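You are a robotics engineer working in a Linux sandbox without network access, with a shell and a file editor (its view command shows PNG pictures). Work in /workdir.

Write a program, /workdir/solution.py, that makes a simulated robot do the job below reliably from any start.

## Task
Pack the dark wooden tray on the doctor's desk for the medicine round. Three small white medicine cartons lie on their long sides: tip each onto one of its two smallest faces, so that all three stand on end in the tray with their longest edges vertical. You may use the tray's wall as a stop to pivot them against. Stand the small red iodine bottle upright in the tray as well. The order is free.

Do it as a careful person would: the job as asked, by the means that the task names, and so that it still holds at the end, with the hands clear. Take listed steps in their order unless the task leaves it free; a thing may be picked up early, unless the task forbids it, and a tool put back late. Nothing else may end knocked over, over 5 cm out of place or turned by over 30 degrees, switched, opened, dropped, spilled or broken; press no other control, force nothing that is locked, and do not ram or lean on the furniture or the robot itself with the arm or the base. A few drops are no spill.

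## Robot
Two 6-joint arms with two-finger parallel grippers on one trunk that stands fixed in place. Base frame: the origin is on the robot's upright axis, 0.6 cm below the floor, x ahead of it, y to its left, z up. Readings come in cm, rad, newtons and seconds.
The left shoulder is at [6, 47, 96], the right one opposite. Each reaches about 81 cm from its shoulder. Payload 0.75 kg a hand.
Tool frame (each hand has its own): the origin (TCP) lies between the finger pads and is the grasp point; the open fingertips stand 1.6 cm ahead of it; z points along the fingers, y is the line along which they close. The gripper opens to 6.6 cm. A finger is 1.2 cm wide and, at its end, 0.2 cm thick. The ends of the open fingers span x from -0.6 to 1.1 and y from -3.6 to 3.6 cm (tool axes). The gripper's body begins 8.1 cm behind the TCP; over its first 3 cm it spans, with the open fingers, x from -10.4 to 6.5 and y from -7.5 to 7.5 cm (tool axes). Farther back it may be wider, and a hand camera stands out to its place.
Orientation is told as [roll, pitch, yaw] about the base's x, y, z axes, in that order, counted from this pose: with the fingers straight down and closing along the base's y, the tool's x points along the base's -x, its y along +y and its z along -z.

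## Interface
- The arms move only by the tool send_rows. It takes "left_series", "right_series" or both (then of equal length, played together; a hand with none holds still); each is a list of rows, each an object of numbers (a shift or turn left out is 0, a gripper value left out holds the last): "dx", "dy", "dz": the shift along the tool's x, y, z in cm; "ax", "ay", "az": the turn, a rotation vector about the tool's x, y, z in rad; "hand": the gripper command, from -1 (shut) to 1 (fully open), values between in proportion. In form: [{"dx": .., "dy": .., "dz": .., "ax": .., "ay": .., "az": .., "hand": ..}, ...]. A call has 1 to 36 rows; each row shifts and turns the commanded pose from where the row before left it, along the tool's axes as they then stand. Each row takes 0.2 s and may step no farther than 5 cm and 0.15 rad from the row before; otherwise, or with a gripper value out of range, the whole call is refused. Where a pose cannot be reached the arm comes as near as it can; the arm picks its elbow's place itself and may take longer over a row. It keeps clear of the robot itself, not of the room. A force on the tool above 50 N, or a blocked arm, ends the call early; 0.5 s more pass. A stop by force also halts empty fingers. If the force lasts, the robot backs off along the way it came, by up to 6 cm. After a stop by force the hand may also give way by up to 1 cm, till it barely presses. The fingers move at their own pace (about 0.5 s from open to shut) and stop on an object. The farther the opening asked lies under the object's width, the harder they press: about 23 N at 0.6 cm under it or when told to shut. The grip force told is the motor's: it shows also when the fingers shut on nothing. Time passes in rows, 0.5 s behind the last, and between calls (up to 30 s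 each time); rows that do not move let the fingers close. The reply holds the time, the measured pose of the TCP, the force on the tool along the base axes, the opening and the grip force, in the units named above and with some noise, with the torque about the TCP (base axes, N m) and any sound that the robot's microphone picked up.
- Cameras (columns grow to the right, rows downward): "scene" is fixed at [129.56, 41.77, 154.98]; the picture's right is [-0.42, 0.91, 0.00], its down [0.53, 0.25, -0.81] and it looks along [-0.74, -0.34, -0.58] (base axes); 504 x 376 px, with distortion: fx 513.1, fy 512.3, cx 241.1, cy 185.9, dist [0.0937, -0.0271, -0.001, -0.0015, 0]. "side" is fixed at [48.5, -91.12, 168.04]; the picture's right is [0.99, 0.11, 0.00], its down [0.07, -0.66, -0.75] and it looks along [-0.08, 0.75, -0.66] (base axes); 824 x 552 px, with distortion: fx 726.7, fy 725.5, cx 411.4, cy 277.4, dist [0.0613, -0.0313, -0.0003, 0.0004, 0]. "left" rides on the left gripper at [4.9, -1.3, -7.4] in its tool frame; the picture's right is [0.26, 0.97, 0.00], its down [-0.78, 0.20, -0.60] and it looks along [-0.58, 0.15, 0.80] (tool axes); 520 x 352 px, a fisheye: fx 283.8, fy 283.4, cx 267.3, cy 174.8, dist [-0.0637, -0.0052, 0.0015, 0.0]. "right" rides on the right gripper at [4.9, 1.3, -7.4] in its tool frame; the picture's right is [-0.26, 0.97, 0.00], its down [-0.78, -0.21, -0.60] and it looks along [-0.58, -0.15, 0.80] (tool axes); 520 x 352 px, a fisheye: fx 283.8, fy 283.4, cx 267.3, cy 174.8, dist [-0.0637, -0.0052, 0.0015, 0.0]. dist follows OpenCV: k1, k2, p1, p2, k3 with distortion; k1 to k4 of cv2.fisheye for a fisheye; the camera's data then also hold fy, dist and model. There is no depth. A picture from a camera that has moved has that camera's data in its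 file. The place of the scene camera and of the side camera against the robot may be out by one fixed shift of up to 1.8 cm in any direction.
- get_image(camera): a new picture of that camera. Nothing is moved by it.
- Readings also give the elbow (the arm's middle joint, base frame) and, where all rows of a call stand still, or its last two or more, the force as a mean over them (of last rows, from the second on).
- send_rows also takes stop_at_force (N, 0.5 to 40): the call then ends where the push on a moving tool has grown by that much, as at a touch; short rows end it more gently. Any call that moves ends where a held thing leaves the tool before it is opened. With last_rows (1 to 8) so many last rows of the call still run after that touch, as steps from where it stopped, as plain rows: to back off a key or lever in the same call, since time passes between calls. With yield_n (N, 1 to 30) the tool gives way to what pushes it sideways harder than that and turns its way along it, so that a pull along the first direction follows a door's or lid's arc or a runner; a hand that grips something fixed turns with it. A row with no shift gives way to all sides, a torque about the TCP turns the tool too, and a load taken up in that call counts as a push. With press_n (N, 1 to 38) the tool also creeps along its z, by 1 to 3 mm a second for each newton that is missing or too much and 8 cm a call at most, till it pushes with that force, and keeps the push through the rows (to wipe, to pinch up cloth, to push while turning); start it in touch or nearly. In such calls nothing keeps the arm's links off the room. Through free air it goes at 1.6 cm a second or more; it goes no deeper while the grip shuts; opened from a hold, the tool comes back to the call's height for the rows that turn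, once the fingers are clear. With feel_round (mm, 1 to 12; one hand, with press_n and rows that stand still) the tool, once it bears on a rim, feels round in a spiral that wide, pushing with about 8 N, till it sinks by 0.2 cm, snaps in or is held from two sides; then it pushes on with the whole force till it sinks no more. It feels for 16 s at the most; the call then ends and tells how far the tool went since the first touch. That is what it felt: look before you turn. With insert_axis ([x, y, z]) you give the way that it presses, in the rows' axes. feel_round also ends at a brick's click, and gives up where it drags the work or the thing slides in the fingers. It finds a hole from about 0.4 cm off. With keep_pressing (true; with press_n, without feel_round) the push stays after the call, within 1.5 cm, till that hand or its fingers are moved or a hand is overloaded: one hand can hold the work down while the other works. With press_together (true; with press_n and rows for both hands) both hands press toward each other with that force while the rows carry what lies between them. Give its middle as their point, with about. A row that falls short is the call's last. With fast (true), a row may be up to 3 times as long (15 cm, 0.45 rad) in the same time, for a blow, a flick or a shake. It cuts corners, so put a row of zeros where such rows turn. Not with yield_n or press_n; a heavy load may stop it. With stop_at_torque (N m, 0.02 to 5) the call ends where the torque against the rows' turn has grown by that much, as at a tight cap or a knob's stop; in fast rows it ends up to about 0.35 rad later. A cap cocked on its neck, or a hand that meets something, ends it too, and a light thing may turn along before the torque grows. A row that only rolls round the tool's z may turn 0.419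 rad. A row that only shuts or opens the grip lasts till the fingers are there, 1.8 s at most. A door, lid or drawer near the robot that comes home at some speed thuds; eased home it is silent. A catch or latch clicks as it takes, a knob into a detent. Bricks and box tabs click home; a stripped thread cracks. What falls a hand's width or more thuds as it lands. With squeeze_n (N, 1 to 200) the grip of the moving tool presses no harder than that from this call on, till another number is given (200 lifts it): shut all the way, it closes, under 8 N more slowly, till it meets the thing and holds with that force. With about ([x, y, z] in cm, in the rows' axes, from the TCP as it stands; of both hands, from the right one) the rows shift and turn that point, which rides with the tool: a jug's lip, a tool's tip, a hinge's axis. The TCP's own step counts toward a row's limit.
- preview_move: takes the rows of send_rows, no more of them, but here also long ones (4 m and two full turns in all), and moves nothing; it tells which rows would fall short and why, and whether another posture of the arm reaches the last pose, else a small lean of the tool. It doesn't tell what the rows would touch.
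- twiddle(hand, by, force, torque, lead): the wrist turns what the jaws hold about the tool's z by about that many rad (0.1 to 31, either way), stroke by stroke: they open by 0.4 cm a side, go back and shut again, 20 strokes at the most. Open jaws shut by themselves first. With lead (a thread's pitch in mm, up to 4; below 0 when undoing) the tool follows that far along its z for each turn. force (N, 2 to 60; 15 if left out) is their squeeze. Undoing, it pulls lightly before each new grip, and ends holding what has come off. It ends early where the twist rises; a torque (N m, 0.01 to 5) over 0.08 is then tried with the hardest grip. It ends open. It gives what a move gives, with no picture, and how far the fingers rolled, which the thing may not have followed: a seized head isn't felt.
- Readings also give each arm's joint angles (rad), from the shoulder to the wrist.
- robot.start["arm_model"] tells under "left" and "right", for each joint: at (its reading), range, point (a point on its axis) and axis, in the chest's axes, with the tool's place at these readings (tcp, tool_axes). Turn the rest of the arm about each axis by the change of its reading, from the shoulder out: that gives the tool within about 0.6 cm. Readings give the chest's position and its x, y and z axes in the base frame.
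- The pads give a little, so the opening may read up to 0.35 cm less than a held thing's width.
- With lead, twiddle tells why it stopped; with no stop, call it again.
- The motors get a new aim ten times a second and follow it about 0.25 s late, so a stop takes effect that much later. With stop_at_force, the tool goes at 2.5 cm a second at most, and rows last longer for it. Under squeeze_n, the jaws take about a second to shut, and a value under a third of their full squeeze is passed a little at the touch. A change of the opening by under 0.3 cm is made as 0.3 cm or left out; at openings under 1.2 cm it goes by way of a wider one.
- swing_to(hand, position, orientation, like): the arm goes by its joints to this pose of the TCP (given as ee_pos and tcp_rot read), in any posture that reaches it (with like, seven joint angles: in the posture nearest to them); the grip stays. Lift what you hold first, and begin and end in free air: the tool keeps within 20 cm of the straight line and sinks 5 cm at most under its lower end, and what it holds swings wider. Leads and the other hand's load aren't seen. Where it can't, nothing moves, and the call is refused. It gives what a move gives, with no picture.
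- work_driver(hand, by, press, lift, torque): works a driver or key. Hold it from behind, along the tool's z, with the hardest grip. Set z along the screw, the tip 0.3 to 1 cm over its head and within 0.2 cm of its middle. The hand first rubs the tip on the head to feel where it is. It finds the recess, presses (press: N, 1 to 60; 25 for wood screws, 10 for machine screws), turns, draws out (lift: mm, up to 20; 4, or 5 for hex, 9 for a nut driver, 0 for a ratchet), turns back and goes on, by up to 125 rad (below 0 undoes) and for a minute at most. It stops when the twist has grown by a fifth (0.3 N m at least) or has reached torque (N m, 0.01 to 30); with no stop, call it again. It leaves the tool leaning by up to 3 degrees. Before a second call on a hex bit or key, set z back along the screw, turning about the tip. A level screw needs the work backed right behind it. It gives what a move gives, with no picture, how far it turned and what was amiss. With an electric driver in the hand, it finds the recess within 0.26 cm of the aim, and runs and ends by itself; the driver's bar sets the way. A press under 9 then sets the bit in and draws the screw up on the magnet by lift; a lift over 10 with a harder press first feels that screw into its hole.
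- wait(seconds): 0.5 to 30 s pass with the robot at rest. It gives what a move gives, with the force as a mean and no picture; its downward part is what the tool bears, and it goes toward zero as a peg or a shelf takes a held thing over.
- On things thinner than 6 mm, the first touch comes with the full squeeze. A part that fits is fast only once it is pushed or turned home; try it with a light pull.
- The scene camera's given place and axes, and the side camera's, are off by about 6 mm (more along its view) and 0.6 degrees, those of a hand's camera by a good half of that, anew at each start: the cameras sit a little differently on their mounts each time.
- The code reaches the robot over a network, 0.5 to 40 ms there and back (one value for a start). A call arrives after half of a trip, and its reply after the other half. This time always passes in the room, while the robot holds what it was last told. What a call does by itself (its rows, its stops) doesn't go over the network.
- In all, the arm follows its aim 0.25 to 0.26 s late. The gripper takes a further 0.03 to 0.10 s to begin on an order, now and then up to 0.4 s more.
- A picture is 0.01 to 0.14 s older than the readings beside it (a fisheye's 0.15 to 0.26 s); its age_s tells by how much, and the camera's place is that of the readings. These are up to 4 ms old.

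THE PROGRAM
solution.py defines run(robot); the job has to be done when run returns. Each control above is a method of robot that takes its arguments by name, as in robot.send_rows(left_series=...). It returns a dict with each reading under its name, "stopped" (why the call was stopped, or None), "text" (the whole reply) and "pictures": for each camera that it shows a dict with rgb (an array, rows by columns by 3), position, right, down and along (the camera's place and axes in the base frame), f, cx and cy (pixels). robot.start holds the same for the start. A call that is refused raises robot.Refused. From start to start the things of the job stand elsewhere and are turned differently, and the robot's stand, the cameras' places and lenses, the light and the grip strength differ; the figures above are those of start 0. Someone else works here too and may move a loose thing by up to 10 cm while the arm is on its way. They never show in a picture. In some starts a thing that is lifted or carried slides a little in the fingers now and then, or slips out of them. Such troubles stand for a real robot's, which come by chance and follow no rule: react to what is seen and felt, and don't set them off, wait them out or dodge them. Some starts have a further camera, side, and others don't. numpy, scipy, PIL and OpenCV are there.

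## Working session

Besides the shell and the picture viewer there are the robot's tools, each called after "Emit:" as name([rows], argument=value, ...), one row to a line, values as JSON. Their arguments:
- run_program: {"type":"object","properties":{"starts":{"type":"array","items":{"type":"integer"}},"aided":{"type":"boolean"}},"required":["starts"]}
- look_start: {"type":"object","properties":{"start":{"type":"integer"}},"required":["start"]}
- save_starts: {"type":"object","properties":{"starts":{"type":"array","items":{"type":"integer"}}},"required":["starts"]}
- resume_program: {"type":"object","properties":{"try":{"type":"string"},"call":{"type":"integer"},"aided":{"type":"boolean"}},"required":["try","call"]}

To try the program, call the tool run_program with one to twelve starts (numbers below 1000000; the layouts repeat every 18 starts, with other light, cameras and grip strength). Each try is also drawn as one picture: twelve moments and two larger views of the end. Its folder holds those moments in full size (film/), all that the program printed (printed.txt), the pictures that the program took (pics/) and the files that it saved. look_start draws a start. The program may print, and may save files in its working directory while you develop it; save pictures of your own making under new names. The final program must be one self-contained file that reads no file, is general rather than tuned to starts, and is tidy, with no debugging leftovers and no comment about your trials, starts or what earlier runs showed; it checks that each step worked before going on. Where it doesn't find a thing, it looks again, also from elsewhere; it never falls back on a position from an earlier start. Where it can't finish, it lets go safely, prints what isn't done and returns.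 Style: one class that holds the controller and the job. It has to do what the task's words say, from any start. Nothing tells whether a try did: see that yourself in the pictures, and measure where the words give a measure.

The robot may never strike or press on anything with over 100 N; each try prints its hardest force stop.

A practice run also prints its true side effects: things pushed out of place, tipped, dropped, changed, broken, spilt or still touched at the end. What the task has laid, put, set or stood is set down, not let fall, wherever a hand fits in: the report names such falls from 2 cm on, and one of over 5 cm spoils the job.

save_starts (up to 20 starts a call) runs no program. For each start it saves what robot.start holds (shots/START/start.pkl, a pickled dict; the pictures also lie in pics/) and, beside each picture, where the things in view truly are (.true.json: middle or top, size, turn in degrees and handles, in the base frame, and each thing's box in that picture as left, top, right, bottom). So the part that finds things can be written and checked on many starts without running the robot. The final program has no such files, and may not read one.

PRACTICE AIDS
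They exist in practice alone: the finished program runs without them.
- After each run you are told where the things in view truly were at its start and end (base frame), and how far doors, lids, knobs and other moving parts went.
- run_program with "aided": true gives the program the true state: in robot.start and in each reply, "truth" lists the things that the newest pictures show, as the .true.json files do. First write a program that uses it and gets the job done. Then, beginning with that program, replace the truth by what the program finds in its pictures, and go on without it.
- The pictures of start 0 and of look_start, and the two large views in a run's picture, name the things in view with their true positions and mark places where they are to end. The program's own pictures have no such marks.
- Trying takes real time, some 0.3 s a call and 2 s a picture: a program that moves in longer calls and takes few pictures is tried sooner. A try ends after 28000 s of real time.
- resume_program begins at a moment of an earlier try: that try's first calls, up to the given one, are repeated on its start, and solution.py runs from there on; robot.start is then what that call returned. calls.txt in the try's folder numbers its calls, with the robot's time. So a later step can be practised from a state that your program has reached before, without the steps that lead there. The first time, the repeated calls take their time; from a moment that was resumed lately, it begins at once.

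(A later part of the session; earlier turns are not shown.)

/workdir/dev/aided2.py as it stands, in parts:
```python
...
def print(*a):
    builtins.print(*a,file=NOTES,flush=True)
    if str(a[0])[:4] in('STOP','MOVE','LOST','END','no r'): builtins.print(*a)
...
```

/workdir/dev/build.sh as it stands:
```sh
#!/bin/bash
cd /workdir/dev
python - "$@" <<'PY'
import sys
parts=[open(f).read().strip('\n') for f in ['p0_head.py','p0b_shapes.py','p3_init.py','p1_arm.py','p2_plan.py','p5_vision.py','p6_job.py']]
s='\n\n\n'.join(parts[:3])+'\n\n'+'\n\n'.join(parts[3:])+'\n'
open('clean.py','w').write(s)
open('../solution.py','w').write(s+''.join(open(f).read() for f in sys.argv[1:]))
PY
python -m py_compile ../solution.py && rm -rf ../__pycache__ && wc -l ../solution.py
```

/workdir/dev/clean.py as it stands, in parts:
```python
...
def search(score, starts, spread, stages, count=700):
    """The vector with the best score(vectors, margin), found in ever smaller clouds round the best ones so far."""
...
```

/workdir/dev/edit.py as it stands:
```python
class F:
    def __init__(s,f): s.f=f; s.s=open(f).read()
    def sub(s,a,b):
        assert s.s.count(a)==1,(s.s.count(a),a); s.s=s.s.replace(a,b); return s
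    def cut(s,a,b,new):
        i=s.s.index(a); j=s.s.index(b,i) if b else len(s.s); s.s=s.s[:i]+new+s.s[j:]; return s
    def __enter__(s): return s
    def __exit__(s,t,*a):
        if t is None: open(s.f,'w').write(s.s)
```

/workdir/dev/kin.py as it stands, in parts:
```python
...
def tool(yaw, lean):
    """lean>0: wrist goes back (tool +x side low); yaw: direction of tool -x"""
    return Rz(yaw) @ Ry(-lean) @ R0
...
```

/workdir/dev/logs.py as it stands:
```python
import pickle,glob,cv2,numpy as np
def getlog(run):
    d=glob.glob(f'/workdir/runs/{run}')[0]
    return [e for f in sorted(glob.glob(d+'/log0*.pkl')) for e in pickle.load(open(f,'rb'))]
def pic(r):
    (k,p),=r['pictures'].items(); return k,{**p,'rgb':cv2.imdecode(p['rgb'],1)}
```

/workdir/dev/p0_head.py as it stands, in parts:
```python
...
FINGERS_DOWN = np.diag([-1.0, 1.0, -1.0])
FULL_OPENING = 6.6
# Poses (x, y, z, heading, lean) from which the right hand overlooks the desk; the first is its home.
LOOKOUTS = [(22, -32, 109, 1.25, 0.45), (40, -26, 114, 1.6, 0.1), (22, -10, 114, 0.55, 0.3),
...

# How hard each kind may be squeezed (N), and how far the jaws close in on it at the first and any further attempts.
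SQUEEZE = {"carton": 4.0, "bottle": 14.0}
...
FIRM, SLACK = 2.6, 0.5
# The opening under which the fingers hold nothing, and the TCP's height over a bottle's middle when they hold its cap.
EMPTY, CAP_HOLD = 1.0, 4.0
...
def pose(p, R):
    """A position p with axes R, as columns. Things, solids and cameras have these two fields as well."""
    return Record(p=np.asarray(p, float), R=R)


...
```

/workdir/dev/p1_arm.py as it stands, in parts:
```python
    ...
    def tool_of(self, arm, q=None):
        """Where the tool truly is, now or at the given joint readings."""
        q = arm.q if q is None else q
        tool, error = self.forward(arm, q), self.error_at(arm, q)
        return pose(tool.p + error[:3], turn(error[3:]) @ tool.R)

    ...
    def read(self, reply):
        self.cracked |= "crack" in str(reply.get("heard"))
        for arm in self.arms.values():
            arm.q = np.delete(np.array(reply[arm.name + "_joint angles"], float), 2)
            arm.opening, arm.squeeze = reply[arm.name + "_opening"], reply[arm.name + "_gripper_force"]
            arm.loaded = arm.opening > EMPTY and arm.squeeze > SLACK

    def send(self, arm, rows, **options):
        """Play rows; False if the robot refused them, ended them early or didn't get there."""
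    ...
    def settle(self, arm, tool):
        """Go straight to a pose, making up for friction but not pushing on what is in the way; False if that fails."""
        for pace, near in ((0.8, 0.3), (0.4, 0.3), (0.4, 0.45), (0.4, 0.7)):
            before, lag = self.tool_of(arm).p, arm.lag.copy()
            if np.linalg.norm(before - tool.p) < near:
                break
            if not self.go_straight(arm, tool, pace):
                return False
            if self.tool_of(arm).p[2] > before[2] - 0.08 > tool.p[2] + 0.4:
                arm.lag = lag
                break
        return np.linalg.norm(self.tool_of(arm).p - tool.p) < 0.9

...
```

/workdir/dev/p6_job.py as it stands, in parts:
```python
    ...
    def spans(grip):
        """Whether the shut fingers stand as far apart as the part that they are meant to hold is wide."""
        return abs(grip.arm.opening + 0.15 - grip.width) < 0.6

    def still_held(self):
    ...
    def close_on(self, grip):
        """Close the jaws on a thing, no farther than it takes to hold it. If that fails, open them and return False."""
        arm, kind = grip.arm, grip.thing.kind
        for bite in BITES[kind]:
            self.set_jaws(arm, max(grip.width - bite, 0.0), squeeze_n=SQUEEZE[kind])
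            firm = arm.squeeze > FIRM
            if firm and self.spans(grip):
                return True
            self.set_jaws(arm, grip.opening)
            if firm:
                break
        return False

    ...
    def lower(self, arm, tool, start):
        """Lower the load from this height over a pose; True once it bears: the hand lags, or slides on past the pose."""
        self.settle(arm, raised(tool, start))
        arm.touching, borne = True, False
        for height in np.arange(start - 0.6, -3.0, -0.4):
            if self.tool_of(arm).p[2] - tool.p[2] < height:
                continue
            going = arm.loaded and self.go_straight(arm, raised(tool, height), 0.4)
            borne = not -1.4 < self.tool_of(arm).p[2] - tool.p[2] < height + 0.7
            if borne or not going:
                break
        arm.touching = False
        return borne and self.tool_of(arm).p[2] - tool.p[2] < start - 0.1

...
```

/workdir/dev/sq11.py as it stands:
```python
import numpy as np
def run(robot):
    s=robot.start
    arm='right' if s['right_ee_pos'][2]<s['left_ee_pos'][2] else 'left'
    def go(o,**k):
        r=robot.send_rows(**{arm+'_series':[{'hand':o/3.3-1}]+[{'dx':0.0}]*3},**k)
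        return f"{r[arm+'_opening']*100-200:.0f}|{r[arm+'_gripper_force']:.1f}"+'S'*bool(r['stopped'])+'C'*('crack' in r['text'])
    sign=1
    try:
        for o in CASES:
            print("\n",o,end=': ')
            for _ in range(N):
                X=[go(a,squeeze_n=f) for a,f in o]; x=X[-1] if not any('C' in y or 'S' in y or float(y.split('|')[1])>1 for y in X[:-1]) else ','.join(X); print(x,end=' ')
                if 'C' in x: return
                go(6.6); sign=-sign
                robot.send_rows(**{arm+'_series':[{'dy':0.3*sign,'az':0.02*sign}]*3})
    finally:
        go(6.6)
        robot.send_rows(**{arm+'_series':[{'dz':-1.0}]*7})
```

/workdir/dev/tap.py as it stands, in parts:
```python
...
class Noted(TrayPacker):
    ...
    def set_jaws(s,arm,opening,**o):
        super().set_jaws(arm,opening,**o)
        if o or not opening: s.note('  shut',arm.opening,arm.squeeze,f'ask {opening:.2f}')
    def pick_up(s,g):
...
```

```bash
cd /workdir/runs; grep -E "shut|heard|plan|stop|pick failed" 058_start65/notes.txt | cut -c1-130 | head -60; echo; for d in 058*; do echo -n "$d: "; grep shut $d/notes.txt | head -12 | awk '{printf "%s/%s ", $3,$4}'; echo; done
```

```text
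[18] plan 6s bottle end left held [-0.2  0.0 -1.2] open 6.6 endlean 10 m 0.0 room 6.3 [-5.0  7.0] head -48
[32]   shut 3.8 12.1 ask 0.00
[36] plan 3s bottle end left held [-0.2 -0.0 -1.1] open 6.6 endlean 11 m 0.0 room 6.3 [-5.0  7.0] head -48
[67] plan 3s carton side right held [1.4 0.0 1.7] open 6.6 endlean 70 m -0.5 room 2.2 [5.5 3.5] head 56
[82]   shut 2.85 4.9 ask 2.80
[86] plan 2s carton side right held [ 1.1 -0.0  1.7] open 6.6 endlean 70 m -0.5 room 2.2 [5.5 3.5] head 56
[121] plan 2s carton side right held [-0.2  0.0  1.2] open 5.6 endlean 54 m 0.0 room 1.0 [ 5.5 -7.0] head -11
[135] !stop stopped in row 4 (right hand): the held thing left the tool; the commanded pose is now the measured one [ 0.0 -1.0 -1.
[135]   shut 2.81 1.5 ask 2.80
[137]   shut 2.93 0.0 ask 2.80
[139] !heard: crack
[139]   shut 2.74 0.1 ask 2.75
[141]   shut 2.83 0.0 ask 2.70
[143]   shut 2.19 4.5 ask 0.00
[145] !pick failed 5.59
[162] plan 2s carton side right held [1.9 0.0 2.9] open 6.6 endlean 62 m -1.3 room 1.4 [ 5.5 -7.0] head -11
[177]   shut 2.89 0.0 ask 2.80
[179]   shut 2.89 0.1 ask 2.80
[181]   shut 2.7 0.0 ask 2.75
[183]   shut 2.7 0.2 ask 2.70
[185]   shut 2.17 5.9 ask 0.00
[187] !pick failed 6.57
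[203] plan 2s carton side right held [-0.2  0.0  1.2] open 5.6 endlean 54 m -1.0 room 0.9 [ 5.5 -7.0] head -11
[217]   shut 2.79 0.1 ask 2.80
[219]   shut 2.89 0.0 ask 2.80
[221]   shut 2.89 0.1 ask 2.75
[223]   shut 2.6 0.1 ask 2.70
[225]   shut 2.15 3.0 ask 0.00
[227] !pick failed 5.55
[244] plan 2s carton side right held [1.9 0.0 2.9] open 6.6 endlean 62 m -2.3 room 1.4 [ 5.5 -7.0] head -11
[258]   shut 2.85 0.1 ask 2.80
[260]   shut 2.96 0.1 ask 2.80
[262]   shut 2.87 0.0 ask 2.75
[264]   shut 2.68 0.0 ask 2.70
[266]   shut 2.13 4.8 ask 0.00
[268] !pick failed 6.59
[284] plan 2s carton side right held [-0.2  0.0  1.2] open 5.6 endlean 54 m -2.0 room 0.9 [ 5.5 -7.0] head -11
[298]   shut 2.91 0.0 ask 2.80
[300]   shut 2.94 0.1 ask 2.80
[302]   shut 2.66 0.1 ask 2.75
[304]   shut 2.87 0.1 ask 2.70
[306]   shut 2.11 3.5 ask 0.00
[308] !pick failed 5.6
[325] plan 2s carton side right held [2.2 0.0 2.6] open 6.6 endlean 70 m -3.3 room 2.2 [ 5.5 -7.0] head -11
[339]   shut 2.72 0.0 ask 2.80
[341]   shut 2.7 0.1 ask 2.80
[343]   shut 2.72 0.1 ask 2.75
[345]   shut 2.7 0.1 ask 2.70
[347]   shut 2.05 3.0 ask 0.00
[349] !pick failed 6.57
[365] plan 2s carton side right held [-0.2  0.0  1.2] open 5.6 endlean 54 m -3.0 room 0.8 [ 5.5 -7.0] head -11
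[380]   shut 2.77 0.1 ask 2.80
[382]   shut 2.89 0.0 ask 2.80
[384]   shut 2.77 0.1 ask 2.75
[386]   shut 2.62 0.0 ask 2.70
[388]   shut 2.05 4.5 ask 0.00
[390] !pick failed 5.55
[407] plan 1s carton side right held [ 1.8 -0.0  2.9] open 6.6 endlean 62 m -4.3 room 1.6 [ 5.5 -7.0] head -11
[424]   shut 2.72 0.0 ask 2.80
[426]   shut 2.7 0.0 ask 2.80

058_start44: 3.84/11.9 2.91/5.1 2.91/4.5 2.91/5.1 
058_start55: 2.95/6.0 2.97/3.2 2.97/2.6 2.99/2.7 3.74/12.5 
058_start63: 2.95/3.8 2.94/5.9 2.96/2.9 3.9/12.3 3.78/12.1 
058_start65: 3.8/12.1 2.85/4.9 2.81/1.5 2.93/0.0 2.74/0.1 2.83/0.0 2.19/4.5 2.89/0.0 2.89/0.1 2.7/0.0 2.7/0.2 2.17/5.9 
058_start76: 2.92/4.1 2.92/5.6 2.92/3.4 3.8/11.9 
058_start84: 2.81/3.8 2.77/3.4 2.83/4.2 3.74/12.5 
058_start87: 2.95/4.2 3.83/12.1 2.98/3.3 2.95/4.6 
058_start90: 2.84/3.5 3.88/12.4 2.8/0.5 2.76/1.9 2.76/3.1 2.84/4.0 
```

View /workdir/runs/058_start65/film.png

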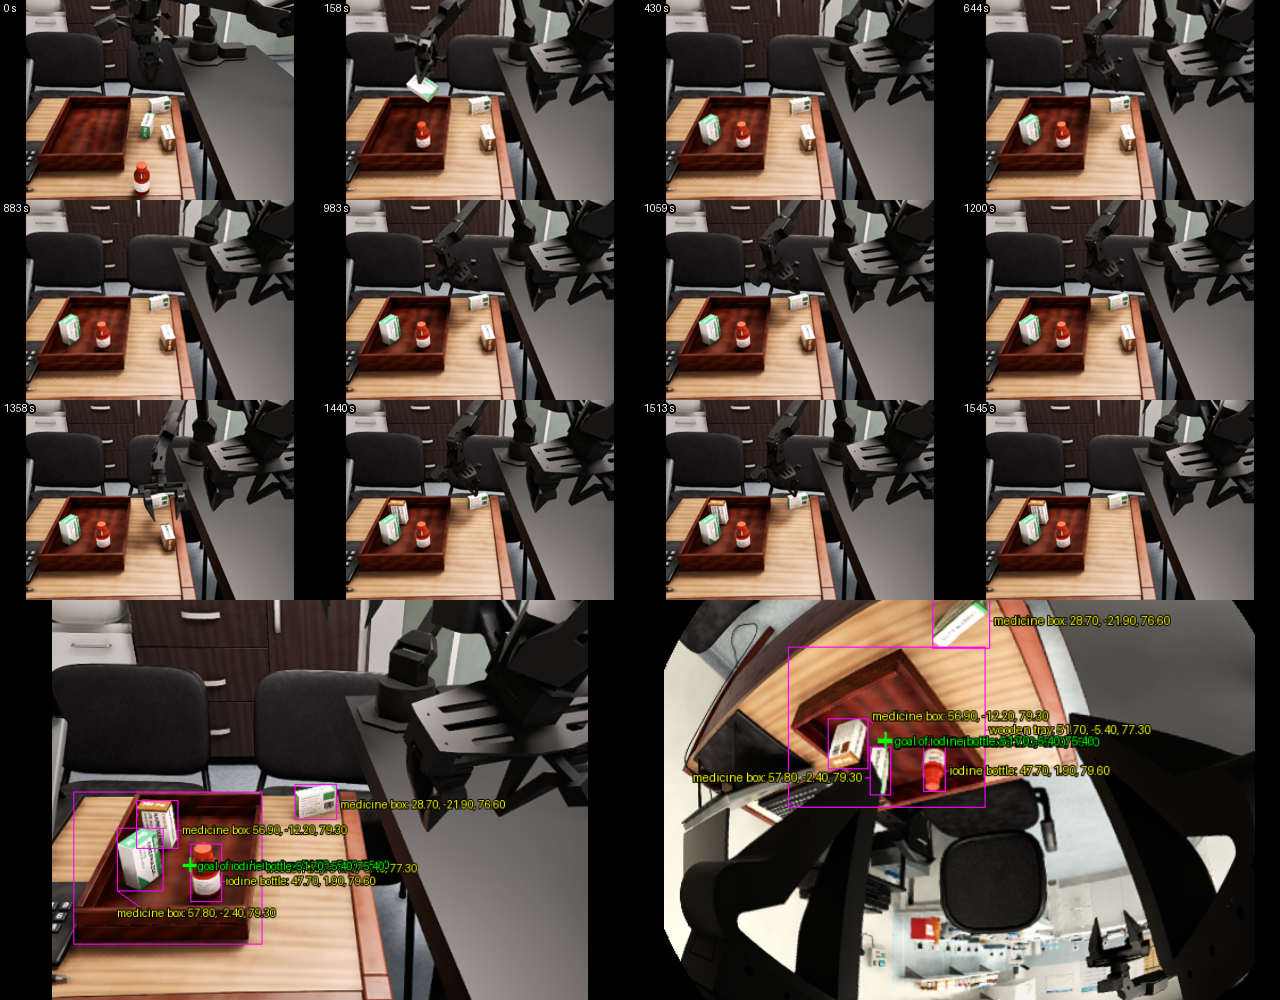

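```bash
cd /workdir/dev; cp clean.py clean_058.py; (echo "N=18;CASES=[[(3.15,8),(2.8,8)],[(3.15,8),(2.8,8)],[(0,8)]]"; cat sq11.py) > ../solution.py
```

```text
(no output)
```

Emit:
resume_program(try="058_start65", call=134)

```text
start 65: the program ran to its end; ended at 281 s after 24 calls; force stops 0; side effects: sample box broken; picture: runs/059_start65/film.png
truly, at the start (base frame, cm): medicine box middle [28.3, -18.5, 76.6], turned 16.0 degrees; wooden tray middle [51.7, -5.4, 77.3], turned -94.0 degrees; medicine box middle [33.6, -6.1, 76.6], turned 74.0 degrees; medicine box middle [27.9, 0.8, 76.6], turned 96.0 degrees; iodine bottle middle [36.7, 18.3, 78.3], turned -70.0 degrees; wooden tray top [51.7, -5.4, 75.4], turned -94.0 degrees; keyboard six key middle [67.9, 5.7, 75.8], slid to -0.0 (shut 0.0, open 0.2); keyboard nine key middle [67.7, 3.6, 75.9], slid to -0.0 (shut 0.0, open 0.2); keyboard three key middle [68.1, 7.8, 75.7], slid to -0.0 (shut 0.0, open 0.2)
truly, at the end (base frame, cm): medicine box middle [28.9, -19.0, 76.6], turned 19.0 degrees; wooden tray middle [51.7, -5.4, 77.3], turned -94.0 degrees; medicine box middle [57.8, -2.4, 79.3], turned -29.0 degrees; medicine box middle [27.9, 0.8, 76.6], turned 96.0 degrees; iodine bottle middle [47.7, 1.9, 79.6], turned -51.0 degrees; wooden tray top [51.7, -5.4, 75.4], turned -94.0 degrees; keyboard nine key middle [67.7, 3.6, 75.9], slid to -0.0 (shut 0.0, open 0.2); keyboard six key middle [67.9, 5.7, 75.8], slid to -0.0 (shut 0.0, open 0.2); keyboard eight key middle [69.8, 3.4, 75.9], slid to -0.0 (shut 0.0, open 0.2); keyboard three key middle [68.1, 7.8, 75.7], slid to -0.0 (shut 0.0, open 0.2); keyboard five key middle [70.0, 5.5, 75.8], slid to -0.0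 (shut 0.0, open 0.2); keyboard seven key middle [71.8, 3.2, 75.9], slid to -0.0 (shut 0.0, open 0.2)
truly, parts that move: keyboard six key slides from 0 (shut) to 2 (open) mm: -0 at the start, -0 to -0 on the way, -0 at the end; keyboard nine key slides from 0 (shut) to 2 (open) mm: -0 at the start, -0 to -0 on the way, -0 at the end; keyboard three key slides from 0 (shut) to 2 (open) mm: -0 at the start, -0 to -0 on the way, -0 at the end; keyboard two key slides from 0 (shut) to 2 (open) mm: -0 at the start, -0 to -0 on the way, -0 at the end; keyboard five key slides from 0 (shut) to 2 (open) mm: -0 at the start, -0 to -0 on the way, -0 at the end; keyboard eight key slides from 0 (shut) to 2 (open) mm: -0 at the start, -0 to -0 on the way, -0 at the end; keyboard zero key slides from 0 (shut) to 2 (open) mm: -0 at the start, -0 to -0 on the way, -0 at the end; keyboard one key slides from 0 (shut) to 2 (open) mm: -0 at the start, -0 to -0 on the way, -0 at the end

 [(3.15, 8), (2.8, 8)]: 89|4.0 87|4.5 96|0.1 83|4.4 83|3.6 81|0.1SC
```

Emit:
resume_program(try="044_start84", call=144)

```text
start 84: the program ran to its end; ended at 425 s after 92 calls; force stops 0; side effects: sample box broken; picture: runs/060_start84/film.png
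truly, at the start (base frame, cm): medicine box middle [32.4, -12.3, 77.2], turned 64.0 degrees; wooden tray middle [49.8, -2.0, 77.9], turned -91.0 degrees; medicine box middle [27.9, -1.4, 77.2], turned -162.0 degrees; medicine box middle [28.2, 7.1, 77.2], turned 108.0 degrees; iodine bottle middle [29.6, 18.1, 79.0], turned -51.0 degrees; wooden tray top [49.8, -2.0, 76.0], turned -91.0 degrees; mouse mat middle [51.1, -1.4, 74.9], turned -161.0 degrees; keyboard three key middle [65.4, 12.1, 76.4], slid to -0.0 (shut 0.0, open 0.2); keyboard six key middle [65.3, 10.0, 76.5], slid to -0.0 (shut 0.0, open 0.2); keyboard nine key middle [65.2, 7.9, 76.6], slid to -0.0 (shut 0.0, open 0.2); keyboard two key middle [67.5, 12.0, 76.4], slid to -0.0 (shut 0.0, open 0.2); keyboard five key middle [67.4, 9.9, 76.5], slid to -0.0 (shut 0.0, open 0.2); keyboard eight key middle [67.3, 7.8, 76.6], slid to -0.0 (shut 0.0, open 0.2); pen middle [67.6, 19.9, 75.2], turned 179.0 degrees; keyboard zero key middle [69.6, 14.0, 76.3], slid to -0.0 (shut 0.0, open 0.2); keyboard one key middle [69.6, 11.9, 76.4], slid to -0.0 (shut 0.0, open 0.2)
truly, at the end (base frame, cm): medicine box middle [52.1, 5.0, 79.9], turned -170.0 degrees; wooden tray middle [49.8, -2.0, 77.9], turned -91.0 degrees; medicine box middle [27.0, -1.3, 77.2], turned -161.0 degrees; medicine box middle [55.7, -5.0, 79.9], turned 10.0 degrees; iodine bottle middle [29.6, 18.1, 79.0], turned -51.0 degrees; wooden tray top [49.8, -2.0, 76.0], turned -91.0 degrees; mouse mat middle [51.1, -1.4, 74.9], turned -161.0 degrees; desk upper drawer middle [40.9, 7.1, 60.0], slid to 0.0 (shut 0.0, open 33.0); keyboard nine key middle [65.2, 7.9, 76.6], slid to -0.0 (shut 0.0, open 0.2); keyboard six key middle [65.3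, 10.0, 76.5], slid to -0.0 (shut 0.0, open 0.2); keyboard three key middle [65.4, 12.1, 76.4], slid to -0.0 (shut 0.0, open 0.2); keyboard eight key middle [67.3, 7.8, 76.6], slid to -0.0 (shut 0.0, open 0.2); keyboard five key middle [67.4, 9.9, 76.5], slid to -0.0 (shut 0.0, open 0.2); keyboard two key middle [67.5, 12.0, 76.4], slid to -0.0 (shut 0.0, open 0.2); keyboard seven key middle [69.4, 7.7, 76.6], slid to -0.0 (shut 0.0, open 0.2); keyboard four key middle [69.5, 9.8, 76.5], slid to -0.0 (shut 0.0, open 0.2)
truly, parts that move: keyboard three key slides from 0 (shut) to 2 (open) mm: -0 at the start, -0 to -0 on the way, -0 at the end; keyboard six key slides from 0 (shut) to 2 (open) mm: -0 at the start, -0 to -0 on the way, -0 at the end; keyboard nine key slides from 0 (shut) to 2 (open) mm: -0 at the start, -0 to -0 on the way, -0 at the end; keyboard two key slides from 0 (shut) to 2 (open) mm: -0 at the start, -0 to -0 on the way, -0 at the end; keyboard five key slides from 0 (shut) to 2 (open) mm: -0 at the start, -0 to -0 on the way, -0 at the end; keyboard eight key slides from 0 (shut) to 2 (open) mm: -0 at the start, -0 to -0 on the way, -0 at the end; keyboard zero key slides from 0 (shut) to 2 (open) mm: -0 at the start, -0 to -0 on the way, -0 at the end; keyboard one key slides from 0 (shut) to 2 (open) mm: -0 at the start, -0 to -0 on the way, -0 at the end

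 [(3.15, 8), (2.8, 8)]: 81|3.7 91|4.3 79|2.5 91|4.8 77|2.3 83|4.3 77|1.9 83|4.4 79|2.4 81|4.3 85|4.5 77|2.8 83|4.9 77|2.7 83|4.4 79|0.8 81|4.5 75|2.2 
 [(3.15, 8), (2.8, 8)]: 83|4.3 75|1.8 79|4.3S 77|0.3 77|0.1SC
```

Emit:
resume_program(try="022_start90", call=63)

```text
start 90: the program ran to its end; ended at 413 s after 153 calls; force stops 0; side effects: sample box broken; picture: runs/061_start90/film.png
truly, at the start (base frame, cm): medicine box middle [41.1, -18.9, 77.1], turned 51.0 degrees; wooden tray middle [59.0, 1.8, 77.8], turned -87.0 degrees; medicine box middle [38.2, -5.0, 77.1], turned 57.0 degrees; medicine box middle [41.1, 5.0, 77.1], turned 63.0 degrees; iodine bottle middle [36.0, 12.6, 78.8], turned -72.0 degrees; wooden tray top [59.0, 1.8, 75.9], turned -87.0 degrees; mouse mat middle [60.3, 2.5, 74.7], turned -157.0 degrees
truly, at the end (base frame, cm): medicine box middle [41.1, -18.9, 77.1], turned 51.0 degrees; wooden tray middle [59.7, 1.5, 77.8], turned -87.0 degrees; medicine box middle [38.0, -5.5, 77.1], turned 60.0 degrees; medicine box middle [40.2, 2.2, 77.1], turned 72.0 degrees; iodine bottle middle [35.4, 12.5, 78.8], turned -71.0 degrees; wooden tray top [59.7, 1.5, 75.9], turned -87.0 degrees; mouse mat middle [60.5, 2.4, 74.7], turned -157.0 degrees; desk upper drawer middle [49.6, 10.3, 59.9], slid to 0.0 (shut 0.0, open 33.0); keyboard nine key middle [73.8, 12.7, 76.4], slid to -0.0 (shut 0.0, open 0.2); keyboard six key middle [73.7, 14.8, 76.3], slid to -0.0 (shut 0.0, open 0.2); keyboard three key middle [73.7, 16.9, 76.2], slid to -0.0 (shut 0.0, open 0.2); keyboard eight key middle [75.9, 12.8, 76.4], slid to -0.0 (shut 0.0, open 0.2); keyboard five key middle [75.8, 14.9, 76.3], slid to -0.0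 (shut 0.0, open 0.2); keyboard two key middle [75.8, 17.0, 76.2], slid to -0.0 (shut 0.0, open 0.2); keyboard seven key middle [78.0, 12.8, 76.4], slid to -0.0 (shut 0.0, open 0.2); keyboard four key middle [77.9, 14.9, 76.3], slid to -0.0 (shut 0.0, open 0.2)
truly, parts that move: desk upper drawer slides from 0 (shut) to 330 (open) mm: 0 at the start, 0 to 0 on the way, 0 at the end; keyboard nine key slides from 0 (shut) to 2 (open) mm: -0 at the start, -0 to -0 on the way, -0 at the end; keyboard six key slides from 0 (shut) to 2 (open) mm: -0 at the start, -0 to -0 on the way, -0 at the end; keyboard three key slides from 0 (shut) to 2 (open) mm: -0 at the start, -0 to -0 on the way, -0 at the end; keyboard eight key slides from 0 (shut) to 2 (open) mm: -0 at the start, -0 to -0 on the way, -0 at the end; keyboard five key slides from 0 (shut) to 2 (open) mm: -0 at the start, -0 to -0 on the way, -0 at the end; keyboard two key slides from 0 (shut) to 2 (open) mm: -0 at the start, -0 to -0 on the way, -0 at the end; keyboard seven key slides from 0 (shut) to 2 (open) mm: -0 at the start, -0 to -0 on the way, -0 at the end

 [(3.15, 8), (2.8, 8)]: 92|2.8 96|4.1 88|4.1 80|4.2 88|4.6 96|0.1 84|4.5 84|2.8 88|3.5 96|0.1 88|4.2 96|0.1 84|5.1 96|0.1 84|4.7 80|3.6 88|3.0 96|0.1 
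 [(3.15, 8), (2.8, 8)]: 80|4.1S 76|3.1 80|4.9S 96|0.0 132|1.5,84|1.6 76|1.2 132|1.4,72|5.3 76|2.0 120|1.6,76|5.0 96|0.0 120|1.1,96|0.6 96|0.0 72|5.0 76|1.4 128|1.1,80|2.2 80|0.5 116|1.3,92|1.4 80|0.8 
 [(0, 8)]: 64|6.4 60|5.1 56|6.2C
```

```bash
cd /workdir/dev; ./build.sh; grep -n -B9 -A2 "passed its limit" ../runs/058_start65/notes.txt | cut -c1-170
```

```text
1399 ../solution.py
334-[784]      bottle end [-4.6  7.0] bel 0.56 err [-0.1  0.0  0.2] tilt 0 h 8.5 foot 1.3
335-[784]      carton side [-21.8 -17.6] bel 0.51 err [0.0 0.1 0.0] tilt 0 h 5.0 foot 0.0
336-[784] plan 1s carton side right held [1.4 0.0 1.7] open 6.6 endlean 70 m -4.4 room 2.4 [-5.0 -3.5] head -2
337-[790]   track 4 by [ 0.1 -0.0  0.0] 0.4 bel 0.00 0.00 0.01 0.00 err [0.0 0.1 0.1] tilt 0 h 5.0 foot 0.0
338-[791]     settle [-0.2 -0.2 -0.1] 0.3
339-[792]     settle [ 0.1 -0.1 -0.0] 0.2
340-[796]   track 4 by [-0.1 -0.0  0.0] 0.3 bel -0.00 -0.00 0.01 0.00 err [0.0 0.1 0.1] tilt 0 h 5.0 foot 0.0
341-[796]     settle [ 0.0 -0.1 -0.0] 1.2
342-[798]     settle [0.2 0.0 0.9] 1.4
343:[799] !stop stopped in row 1 (right hand): the force on the tool passed its limit at 61 N (the readings are from after the stop); the commanded pose is now the measur
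344-[799]   shut 6.23 1.0 ask 2.80
345-[801]   shut 2.75 0.0 ask 2.80
--
352-[825]      carton end [ 5.5 -6.5] bel 0.59 err [-0.1 -0.0 -0.0] tilt 90 h 7.8 foot 1.3
353-[825]      bottle end [-4.6  6.9] bel 0.54 err [-0.1 -0.1  0.2] tilt 0 h 8.5 foot 1.3
354-[825]      carton side [-21.7 -17.9] bel 0.52 err [0.1 0.1 0.0] tilt 0 h 5.0 foot 0.0
355-[825] plan 1s carton side right held [ 1.4 -0.0  1.7] open 6.6 endlean 70 m -4.4 room 2.1 [-5.0 -3.5] head -2
356-[831]   track 4 by [ 0.1 -0.0  0.0] 0.3 bel 0.00 -0.00 0.00 0.00 err [0.0 0.1 0.1] tilt 0 h 5.0 foot 0.0
357-[832]     settle [ 0.0 -0.1 -0.1] 0.5
358-[833]     settle [-0.3 -0.1 -0.1] 0.6
359-[837]   track 4 by [-0.1 -0.0  0.0] 0.2 bel 0.00 0.00 0.01 0.01 err [0.0 0.1 0.2] tilt 0 h 5.0 foot 0.0
360-[839]     settle [ 0.1  0.3 -0.1] 0.4
361:[841] !stop stopped in row 5 (right hand): the force on the tool passed its limit at 50 N (the readings are from after the stop); the commanded pose is now the measur
362-[841] !unsettled [0.1 0.1 0.9] 1.6
363-[842] !pick failed 6.59
```

```bash
cd /workdir/dev; python - <<'E'
from logs import *
L=getlog('058_start65')
ims=[]
for i in list(range(791,801))+list(range(838,843)):
    e=L[i]; r=e[2]
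    if e[0]=='send_rows': print(i,len(e[1]['right_series']),r['right_opening'],r['right_ee_pos'],r['right_tcp_rot'],r['right_ft_force'],r['right_wrist_torque'],(r['stopped'] or '')[:20])
    else:
        k,p=pic(r); im=p['rgb'][:,:,::-1]
        if k!='left': ims.append(cv2.resize(im,(int(im.shape[1]*450/im.shape[0]),450)))
        if k=='right': print([ (t['name'][:3],t['centre'],t['yaw']) for t in r['truth']])
cv2.imwrite('../v/stop65.png',np.hstack(ims))
E
```

```text
791 2 6.57 [31.12, -20.97, 82.02] [0.026, 0.328, 0.284] [3.0, 1.5, 6.7] [-0.12, 0.22, -0.05] 
792 8 6.57 [31.71, -20.92, 77.71] [0.021, 0.314, 0.276] [4.4, 3.3, 6.8] [-0.28, 0.32, 0.07] 
[('med', [28.7, -21.5, 76.6], 20.0), ('woo', [51.7, -5.4, 77.3], -94.0), ('med', [57.8, -2.4, 79.3], -24.0), ('med', [56.9, -12.2, 79.3], -24.0), ('iod', [47.7, 1.9, 79.6], -51.0)]
797 6 6.59 [32.1, -20.83, 76.02] [0.03, 0.297, 0.248] [3.8, 3.0, 30.5] [-1.43, 0.2, 0.05] 
798 5 6.59 [32.14, -20.84, 76.01] [0.033, 0.291, 0.241] [1.7, 0.4, 49.2] [-2.37, 0.07, 0.0] 
799 4 6.23 [32.18, -20.98, 76.02] [0.03, 0.293, 0.234] [3.9, 2.9, 4.2] [-0.12, -0.47, -0.11] stopped in row 1 (ri
800 4 6.55 [32.11, -20.83, 76.06] [0.035, 0.293, 0.243] [-3.8, -1.2, 3.7] [-0.19, -0.16, 0.09] 
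838 2 6.59 [31.62, -21.3, 77.44] [0.035, 0.307, 0.246] [8.0, 5.7, -5.4] [-0.19, 0.22, 0.16] 
839 3 6.59 [32.0, -20.91, 77.61] [0.05, 0.293, 0.246] [-3.0, -2.2, -8.4] [-0.04, -0.05, 0.01] 
840 6 6.59 [32.09, -21.1, 76.06] [0.042, 0.284, 0.236] [-3.8, -3.6, 27.2] [-1.12, 0.3, 0.03] 
841 5 6.59 [32.14, -21.07, 76.06] [0.037, 0.285, 0.215] [8.8, 7.2, 3.1] [-0.37, -0.06, 0.01] stopped in row 5 (ri
842 7 6.59 [31.69, -21.16, 80.42] [0.035, 0.298, 0.229] [-2.7, -2.2, -10.2] [0.3, -0.34, -0.08] 
```

View /workdir/v/stop65.png

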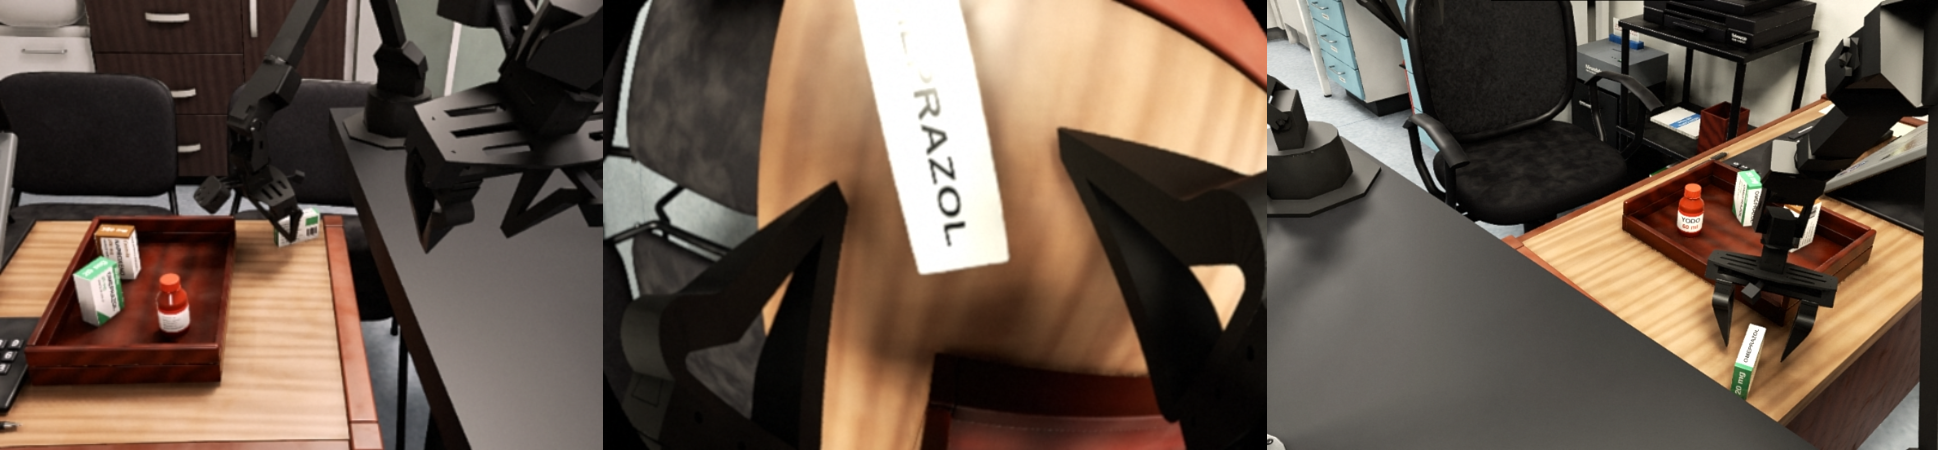

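```bash
cd /workdir/dev; python - <<'E'
from logs import *
import re
L=getlog('058_start65')
N=open('../runs/058_start65/notes.txt').read().split('\n')
plan=None; sv=None
for l in N:
    if 'survey' in l: sv=l.split('s ')[-1]
    if ' plan ' in l and 'carton' in l: plan=l
    if 'shut' in l and plan:
        i=int(l[1:l.index(']')]); r=L[i][2]
        print(i,'tray',sv,re.search(r'held \[.*?\]',plan)[0],re.search(r'endlean \d+',plan)[0],'z read',r['right_ee_pos'][2],'fz',r['right_ft_force'][2]); plan=None
E
```

```text
82 tray [51.9 -5.6 73.9] held [1.4 0.0 1.7] endlean 70 z read 77.66 fz 5.1
135 tray [51.9 -5.5 73.9] held [-0.2  0.0  1.2] endlean 54 z read 77.93 fz -0.5
177 tray [51.9 -5.5 73.9] held [1.9 0.0 2.9] endlean 62 z read 77.82 fz 3.0
217 tray [51.8 -5.5 73.9] held [-0.2  0.0  1.2] endlean 54 z read 77.21 fz 5.4
258 tray [51.8 -5.5 73.9] held [1.9 0.0 2.9] endlean 62 z read 77.28 fz 2.4
298 tray [51.8 -5.5 73.9] held [-0.2  0.0  1.2] endlean 54 z read 76.83 fz 4.7
339 tray [51.8 -5.5 73.9] held [2.2 0.0 2.6] endlean 70 z read 77.05 fz 3.2
380 tray [51.8 -5.5 73.9] held [-0.2  0.0  1.2] endlean 54 z read 76.69 fz 3.8
424 tray [51.8 -5.5 73.9] held [ 1.8 -0.0  2.9] endlean 62 z read 77.29 fz 3.9
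466 tray [51.9 -5.5 73.9] held [0.0 0.0 1.3] endlean 62 z read 76.27 fz 3.4
506 tray [51.8 -5.5 73.9] held [-1.3  0.0  1.8] endlean 54 z read 77.53 fz 5.4
546 tray [51.8 -5.5 73.9] held [0.2 0.0 2.9] endlean 54 z read 77.42 fz -2.3
586 tray [51.8 -5.5 73.9] held [1.2 0.0 1.9] endlean 62 z read 76.15 fz 4.5
625 tray [51.8 -5.5 73.9] held [1.2 0.0 1.9] endlean 62 z read 76.1 fz 7.7
663 tray [51.8 -5.5 73.9] held [-1.0  0.0  1.9] endlean 62 z read 76.58 fz 3.2
704 tray [51.8 -5.5 73.9] held [-1.0  0.0  1.9] endlean 62 z read 76.4 fz 4.3
747 tray [51.8 -5.5 73.9] held [-0.2  0.0  1.2] endlean 54 z read 77.48 fz 4.7
799 tray [51.8 -5.4 73.9] held [1.4 0.0 1.7] endlean 70 z read 76.02 fz 4.2
```

```bash
cd /workdir/dev; python - <<'E'
from logs import *
import os
F=[]
for d in sorted(glob.glob('/workdir/runs/02[01]_*')+glob.glob('/workdir/runs/058_*')+glob.glob('/workdir/runs/019_*')):
    n=os.path.basename(d); L=getlog(n); arm=None
    for l in open(d+'/notes.txt'):
        if ' held [' in l: arm='left' if ' left ' in l else 'right'
        if 'settle' in l:
            i=int(l[1:l.index(']')])
            if L[i][0]=='send_rows' and L[i][2]: F.append((L[i][2][arm+'_ft_force'][2],n,i))
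F.sort(); z=np.array([f[0] for f in F]); print(len(z),np.percentile(z,[1,50,90,99])); print(F[-8:])
E
python - <<'E'
import os; os.chdir('/workdir/dev')
from edit import F
with F('p0_head.py') as f:
    f.cut('# How hard each kind','# The opening under','''# The most that each kind is squeezed (N), and how far the jaws close in on it at the first and any further attempts.
SQUEEZE = {"carton": 8.0, "bottle": 14.0}
BITES = {"carton": (0.2, 0.25, math.inf), "bottle": (math.inf,)}
# The grip force (N) that will do for carrying, and that under which the fingers feel nothing.
FIRM, SLACK = 1.8, 0.5
''')
    f.sub('FULL_OPENING = 6.6\n','''# The jaws: how far they open, the least step that they make exactly, and the squeeze limit that means none.
FULL_OPENING, JAW_STEP, NO_LIMIT = 6.6, 0.33, 200
''')
with F('p6_job.py') as f:
    f.sub('''            self.set_jaws(arm, max(grip.width - bite, 0.0), squeeze_n=SQUEEZE[kind])
''','''            opening = max(grip.width - bite, 0.0)
            if opening:
                self.set_jaws(arm, opening + JAW_STEP, squeeze_n=NO_LIMIT)
            self.set_jaws(arm, opening, squeeze_n=SQUEEZE[kind])
''')
    f.sub('''        """Whether the shut fingers stand as far apart as the part that they are meant to hold is wide."""
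        return abs(grip.arm.opening + 0.15 - grip.width) < 0.6
''','''        """Whether the fingers stand as far apart as the part that they are meant to hold is wide; a carton may give."""
        return -0.45 < grip.width - grip.arm.opening < (0.75 if grip.thing.round else 1.3)
''')
    f.sub('"""Lower the load from this height over a pose; True once it bears: the hand lags, or slides on past the pose."""','"""Lower the load from this height over a pose; True once it bears: the hand lags, or slides past the pose."""')
with F('tap.py') as f:
    f.sub("if o or not opening:","if o.get('squeeze_n',200)<200 or not opening or o and arm.squeeze>0.6:")
E
(echo "N=24;CASES=[[(3.13,200),(2.8,8)]]"; cat sq11.py) > ../solution.py
```

```text
752 [-9.8   4.55  6.7   8.7 ]
[(8.7, '058_start90', 49), (9.5, '019_start62', 86), (9.6, '019_start59', 232), (9.7, '019_start61', 47), (14.6, '019_start63', 239), (17.6, '020_start65', 312), (31.6, '020_start65', 279), (49.2, '058_start65', 798)]
```

Emit:
resume_program(try="058_start65", call=134)

```text
start 65: the program ran to its end; ended at 248 s after 8 calls; force stops 0; side effects: sample box broken; picture: runs/062_start65/film.png
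truly, at the start (base frame, cm): medicine box middle [28.3, -18.5, 76.6], turned 16.0 degrees; wooden tray middle [51.7, -5.4, 77.3], turned -94.0 degrees; medicine box middle [33.6, -6.1, 76.6], turned 74.0 degrees; medicine box middle [27.9, 0.8, 76.6], turned 96.0 degrees; iodine bottle middle [36.7, 18.3, 78.3], turned -70.0 degrees; wooden tray top [51.7, -5.4, 75.4], turned -94.0 degrees; keyboard six key middle [67.9, 5.7, 75.8], slid to -0.0 (shut 0.0, open 0.2); keyboard nine key middle [67.7, 3.6, 75.9], slid to -0.0 (shut 0.0, open 0.2); keyboard three key middle [68.1, 7.8, 75.7], slid to -0.0 (shut 0.0, open 0.2)
truly, at the end (base frame, cm): medicine box middle [28.5, -19.1, 76.6], turned 18.0 degrees; wooden tray middle [51.7, -5.4, 77.3], turned -94.0 degrees; medicine box middle [57.8, -2.4, 79.3], turned -29.0 degrees; medicine box middle [27.9, 0.8, 76.6], turned 96.0 degrees; iodine bottle middle [47.7, 1.9, 79.6], turned -51.0 degrees; wooden tray top [51.7, -5.4, 75.4], turned -94.0 degrees; desk upper drawer middle [43.4, 4.2, 59.4], slid to 0.0 (shut 0.0, open 33.0); keyboard nine key middle [67.7, 3.6, 75.9], slid to -0.0 (shut 0.0, open 0.2); keyboard six key middle [67.9, 5.7, 75.8], slid to -0.0 (shut 0.0, open 0.2); keyboard eight key middle [69.8, 3.4, 75.9], slid to -0.0 (shut 0.0, open 0.2); keyboard three key middle [68.1, 7.8, 75.7], slid to -0.0 (shut 0.0, open 0.2); keyboard five key middle [70.0, 5.5, 75.8], slid to -0.0 (shut 0.0, open 0.2); keyboard seven key middle [71.8, 3.2, 75.9], slid to -0.0 (shut 0.0, open 0.2)
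truly, parts that move: keyboard six key slides from 0 (shut) to 2 (open) mm: -0 at the start, -0 to -0 on the way, -0 at the end; keyboard nine key slides from 0 (shut) to 2 (open) mm: -0 at the start, -0 to -0 on the way, -0 at the end; keyboard three key slides from 0 (shut) to 2 (open) mm: -0 at the start, -0 to -0 on the way, -0 at the end; desk upper drawer slides from 0 (shut) to 330 (open) mm: 0 at the start, 0 to 0 on the way, 0 at the end; keyboard eight key slides from 0 (shut) to 2 (open) mm: -0 at the start, -0 to -0 on the way, -0 at the end; keyboard five key slides from 0 (shut) to 2 (open) mm: -0 at the start, -0 to -0 on the way, -0 at the end; keyboard seven key slides from 0 (shut) to 2 (open) mm: -0 at the start, -0 to -0 on the way, -0 at the end

 [(3.13, 200), (2.8, 8)]: 81|4.6 83|0.0SC
```

Emit:
resume_program(try="022_start90", call=63)

```text
start 90: the program ran to its end; ended at 131 s after 8 calls; force stops 0; side effects: sample box broken; picture: runs/063_start90/film.png
truly, at the start (base frame, cm): medicine box middle [41.1, -18.9, 77.1], turned 51.0 degrees; wooden tray middle [59.0, 1.8, 77.8], turned -87.0 degrees; medicine box middle [38.2, -5.0, 77.1], turned 57.0 degrees; medicine box middle [41.1, 5.0, 77.1], turned 63.0 degrees; iodine bottle middle [36.0, 12.6, 78.8], turned -72.0 degrees; wooden tray top [59.0, 1.8, 75.9], turned -87.0 degrees; mouse mat middle [60.3, 2.5, 74.7], turned -157.0 degrees
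truly, at the end (base frame, cm): medicine box middle [41.1, -18.9, 77.1], turned 51.0 degrees; wooden tray middle [59.0, 1.8, 77.8], turned -87.0 degrees; medicine box middle [38.2, -5.0, 77.1], turned 57.0 degrees; medicine box middle [41.8, 4.6, 77.1], turned 59.0 degrees; iodine bottle middle [36.0, 12.6, 78.8], turned -72.0 degrees; wooden tray top [59.0, 1.8, 75.9], turned -87.0 degrees; mouse mat middle [60.3, 2.5, 74.7], turned -157.0 degrees; desk upper drawer middle [49.6, 10.3, 59.9], slid to 0.0 (shut 0.0, open 33.0); keyboard nine key middle [73.7, 12.7, 76.4], slid to -0.0 (shut 0.0, open 0.2); keyboard six key middle [73.7, 14.8, 76.3], slid to -0.0 (shut 0.0, open 0.2); keyboard three key middle [73.6, 16.9, 76.2], slid to -0.0 (shut 0.0, open 0.2); keyboard eight key middle [75.8, 12.8, 76.4], slid to -0.0 (shut 0.0, open 0.2); keyboard five key middle [75.8, 14.9, 76.3], slid to -0.0 (shut 0.0, open 0.2); keyboard two key middle [75.7, 17.0, 76.2], slid to -0.0 (shut 0.0, open 0.2); keyboard seven key middle [77.9, 12.8, 76.4], slid to -0.0 (shut 0.0, open 0.2); keyboard four key middle [77.9, 14.9, 76.3], slid to -0.0 (shut 0.0, open 0.2)
truly, parts that move: desk upper drawer slides from 0 (shut) to 330 (open) mm: 0 at the start, 0 to 0 on the way, 0 at the end; keyboard nine key slides from 0 (shut) to 2 (open) mm: -0 at the start, -0 to -0 on the way, -0 at the end; keyboard six key slides from 0 (shut) to 2 (open) mm: -0 at the start, -0 to -0 on the way, -0 at the end; keyboard three key slides from 0 (shut) to 2 (open) mm: -0 at the start, -0 to -0 on the way, -0 at the end; keyboard eight key slides from 0 (shut) to 2 (open) mm: -0 at the start, -0 to -0 on the way, -0 at the end; keyboard five key slides from 0 (shut) to 2 (open) mm: -0 at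 the start, -0 to -0 on the way, -0 at the end; keyboard two key slides from 0 (shut) to 2 (open) mm: -0 at the start, -0 to -0 on the way, -0 at the end; keyboard seven key slides from 0 (shut) to 2 (open) mm: -0 at the start, -0 to -0 on the way, -0 at the end

 [(3.13, 200), (2.8, 8)]: 92|2.8 80|1.2SC
```

```bash
cd /workdir/dev; ./build.sh; awk 'length>120{print FILENAME": "FNR}' ../solution.py
```

```text
1403 ../solution.py
```

```bash
cd /workdir/dev; python - <<'E'
from edit import F
with F('p0_head.py') as f:
    f.sub('''# The jaws: how far they open, the least step that they make exactly, and the squeeze limit that means none.
FULL_OPENING, JAW_STEP, NO_LIMIT = 6.6, 0.33, 200
''','''# How far the jaws open, and the short last step by which they meet a carton slowly.
FULL_OPENING, JAW_STEP = 6.6, 0.35
# The upward force (N) on a hand that is more than the joints' friction.
BLOCKED = 22.0
''')
    f.sub('(0.2, 0.25, math.inf)','(0.2, 0.2, 0.2, 0.25, math.inf)')
with F('p1_arm.py') as f:
    f.sub('''            arm.loaded = arm.opening > EMPTY and arm.squeeze > SLACK
''','''            arm.loaded = arm.opening > EMPTY and arm.squeeze > SLACK
            arm.blocked = reply[arm.name + "_ft_force"][2] > BLOCKED
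''')
    f.sub("            if self.tool_of(arm).p[2] > before[2] - 0.08 > tool.p[2] + 0.4:","            if arm.blocked or self.tool_of(arm).p[2] > before[2] - 0.08 > tool.p[2] + 0.4:")
with F('p6_job.py') as f:
    f.sub("squeeze_n=NO_LIMIT","squeeze_n=SQUEEZE[kind]")
with F('tap.py') as f:
    f.sub("if o.get('squeeze_n',200)<200 or not opening or o and arm.squeeze>0.6:","if o or not opening:")
E
./build.sh; awk 'length>120{print FILENAME": "FNR}' ../solution.py; python -m pyflakes ../solution.py; ./build.sh tap.py
```

```text
1406 ../solution.py
1482 ../solution.py
python3.13: No module named pyflakes
```

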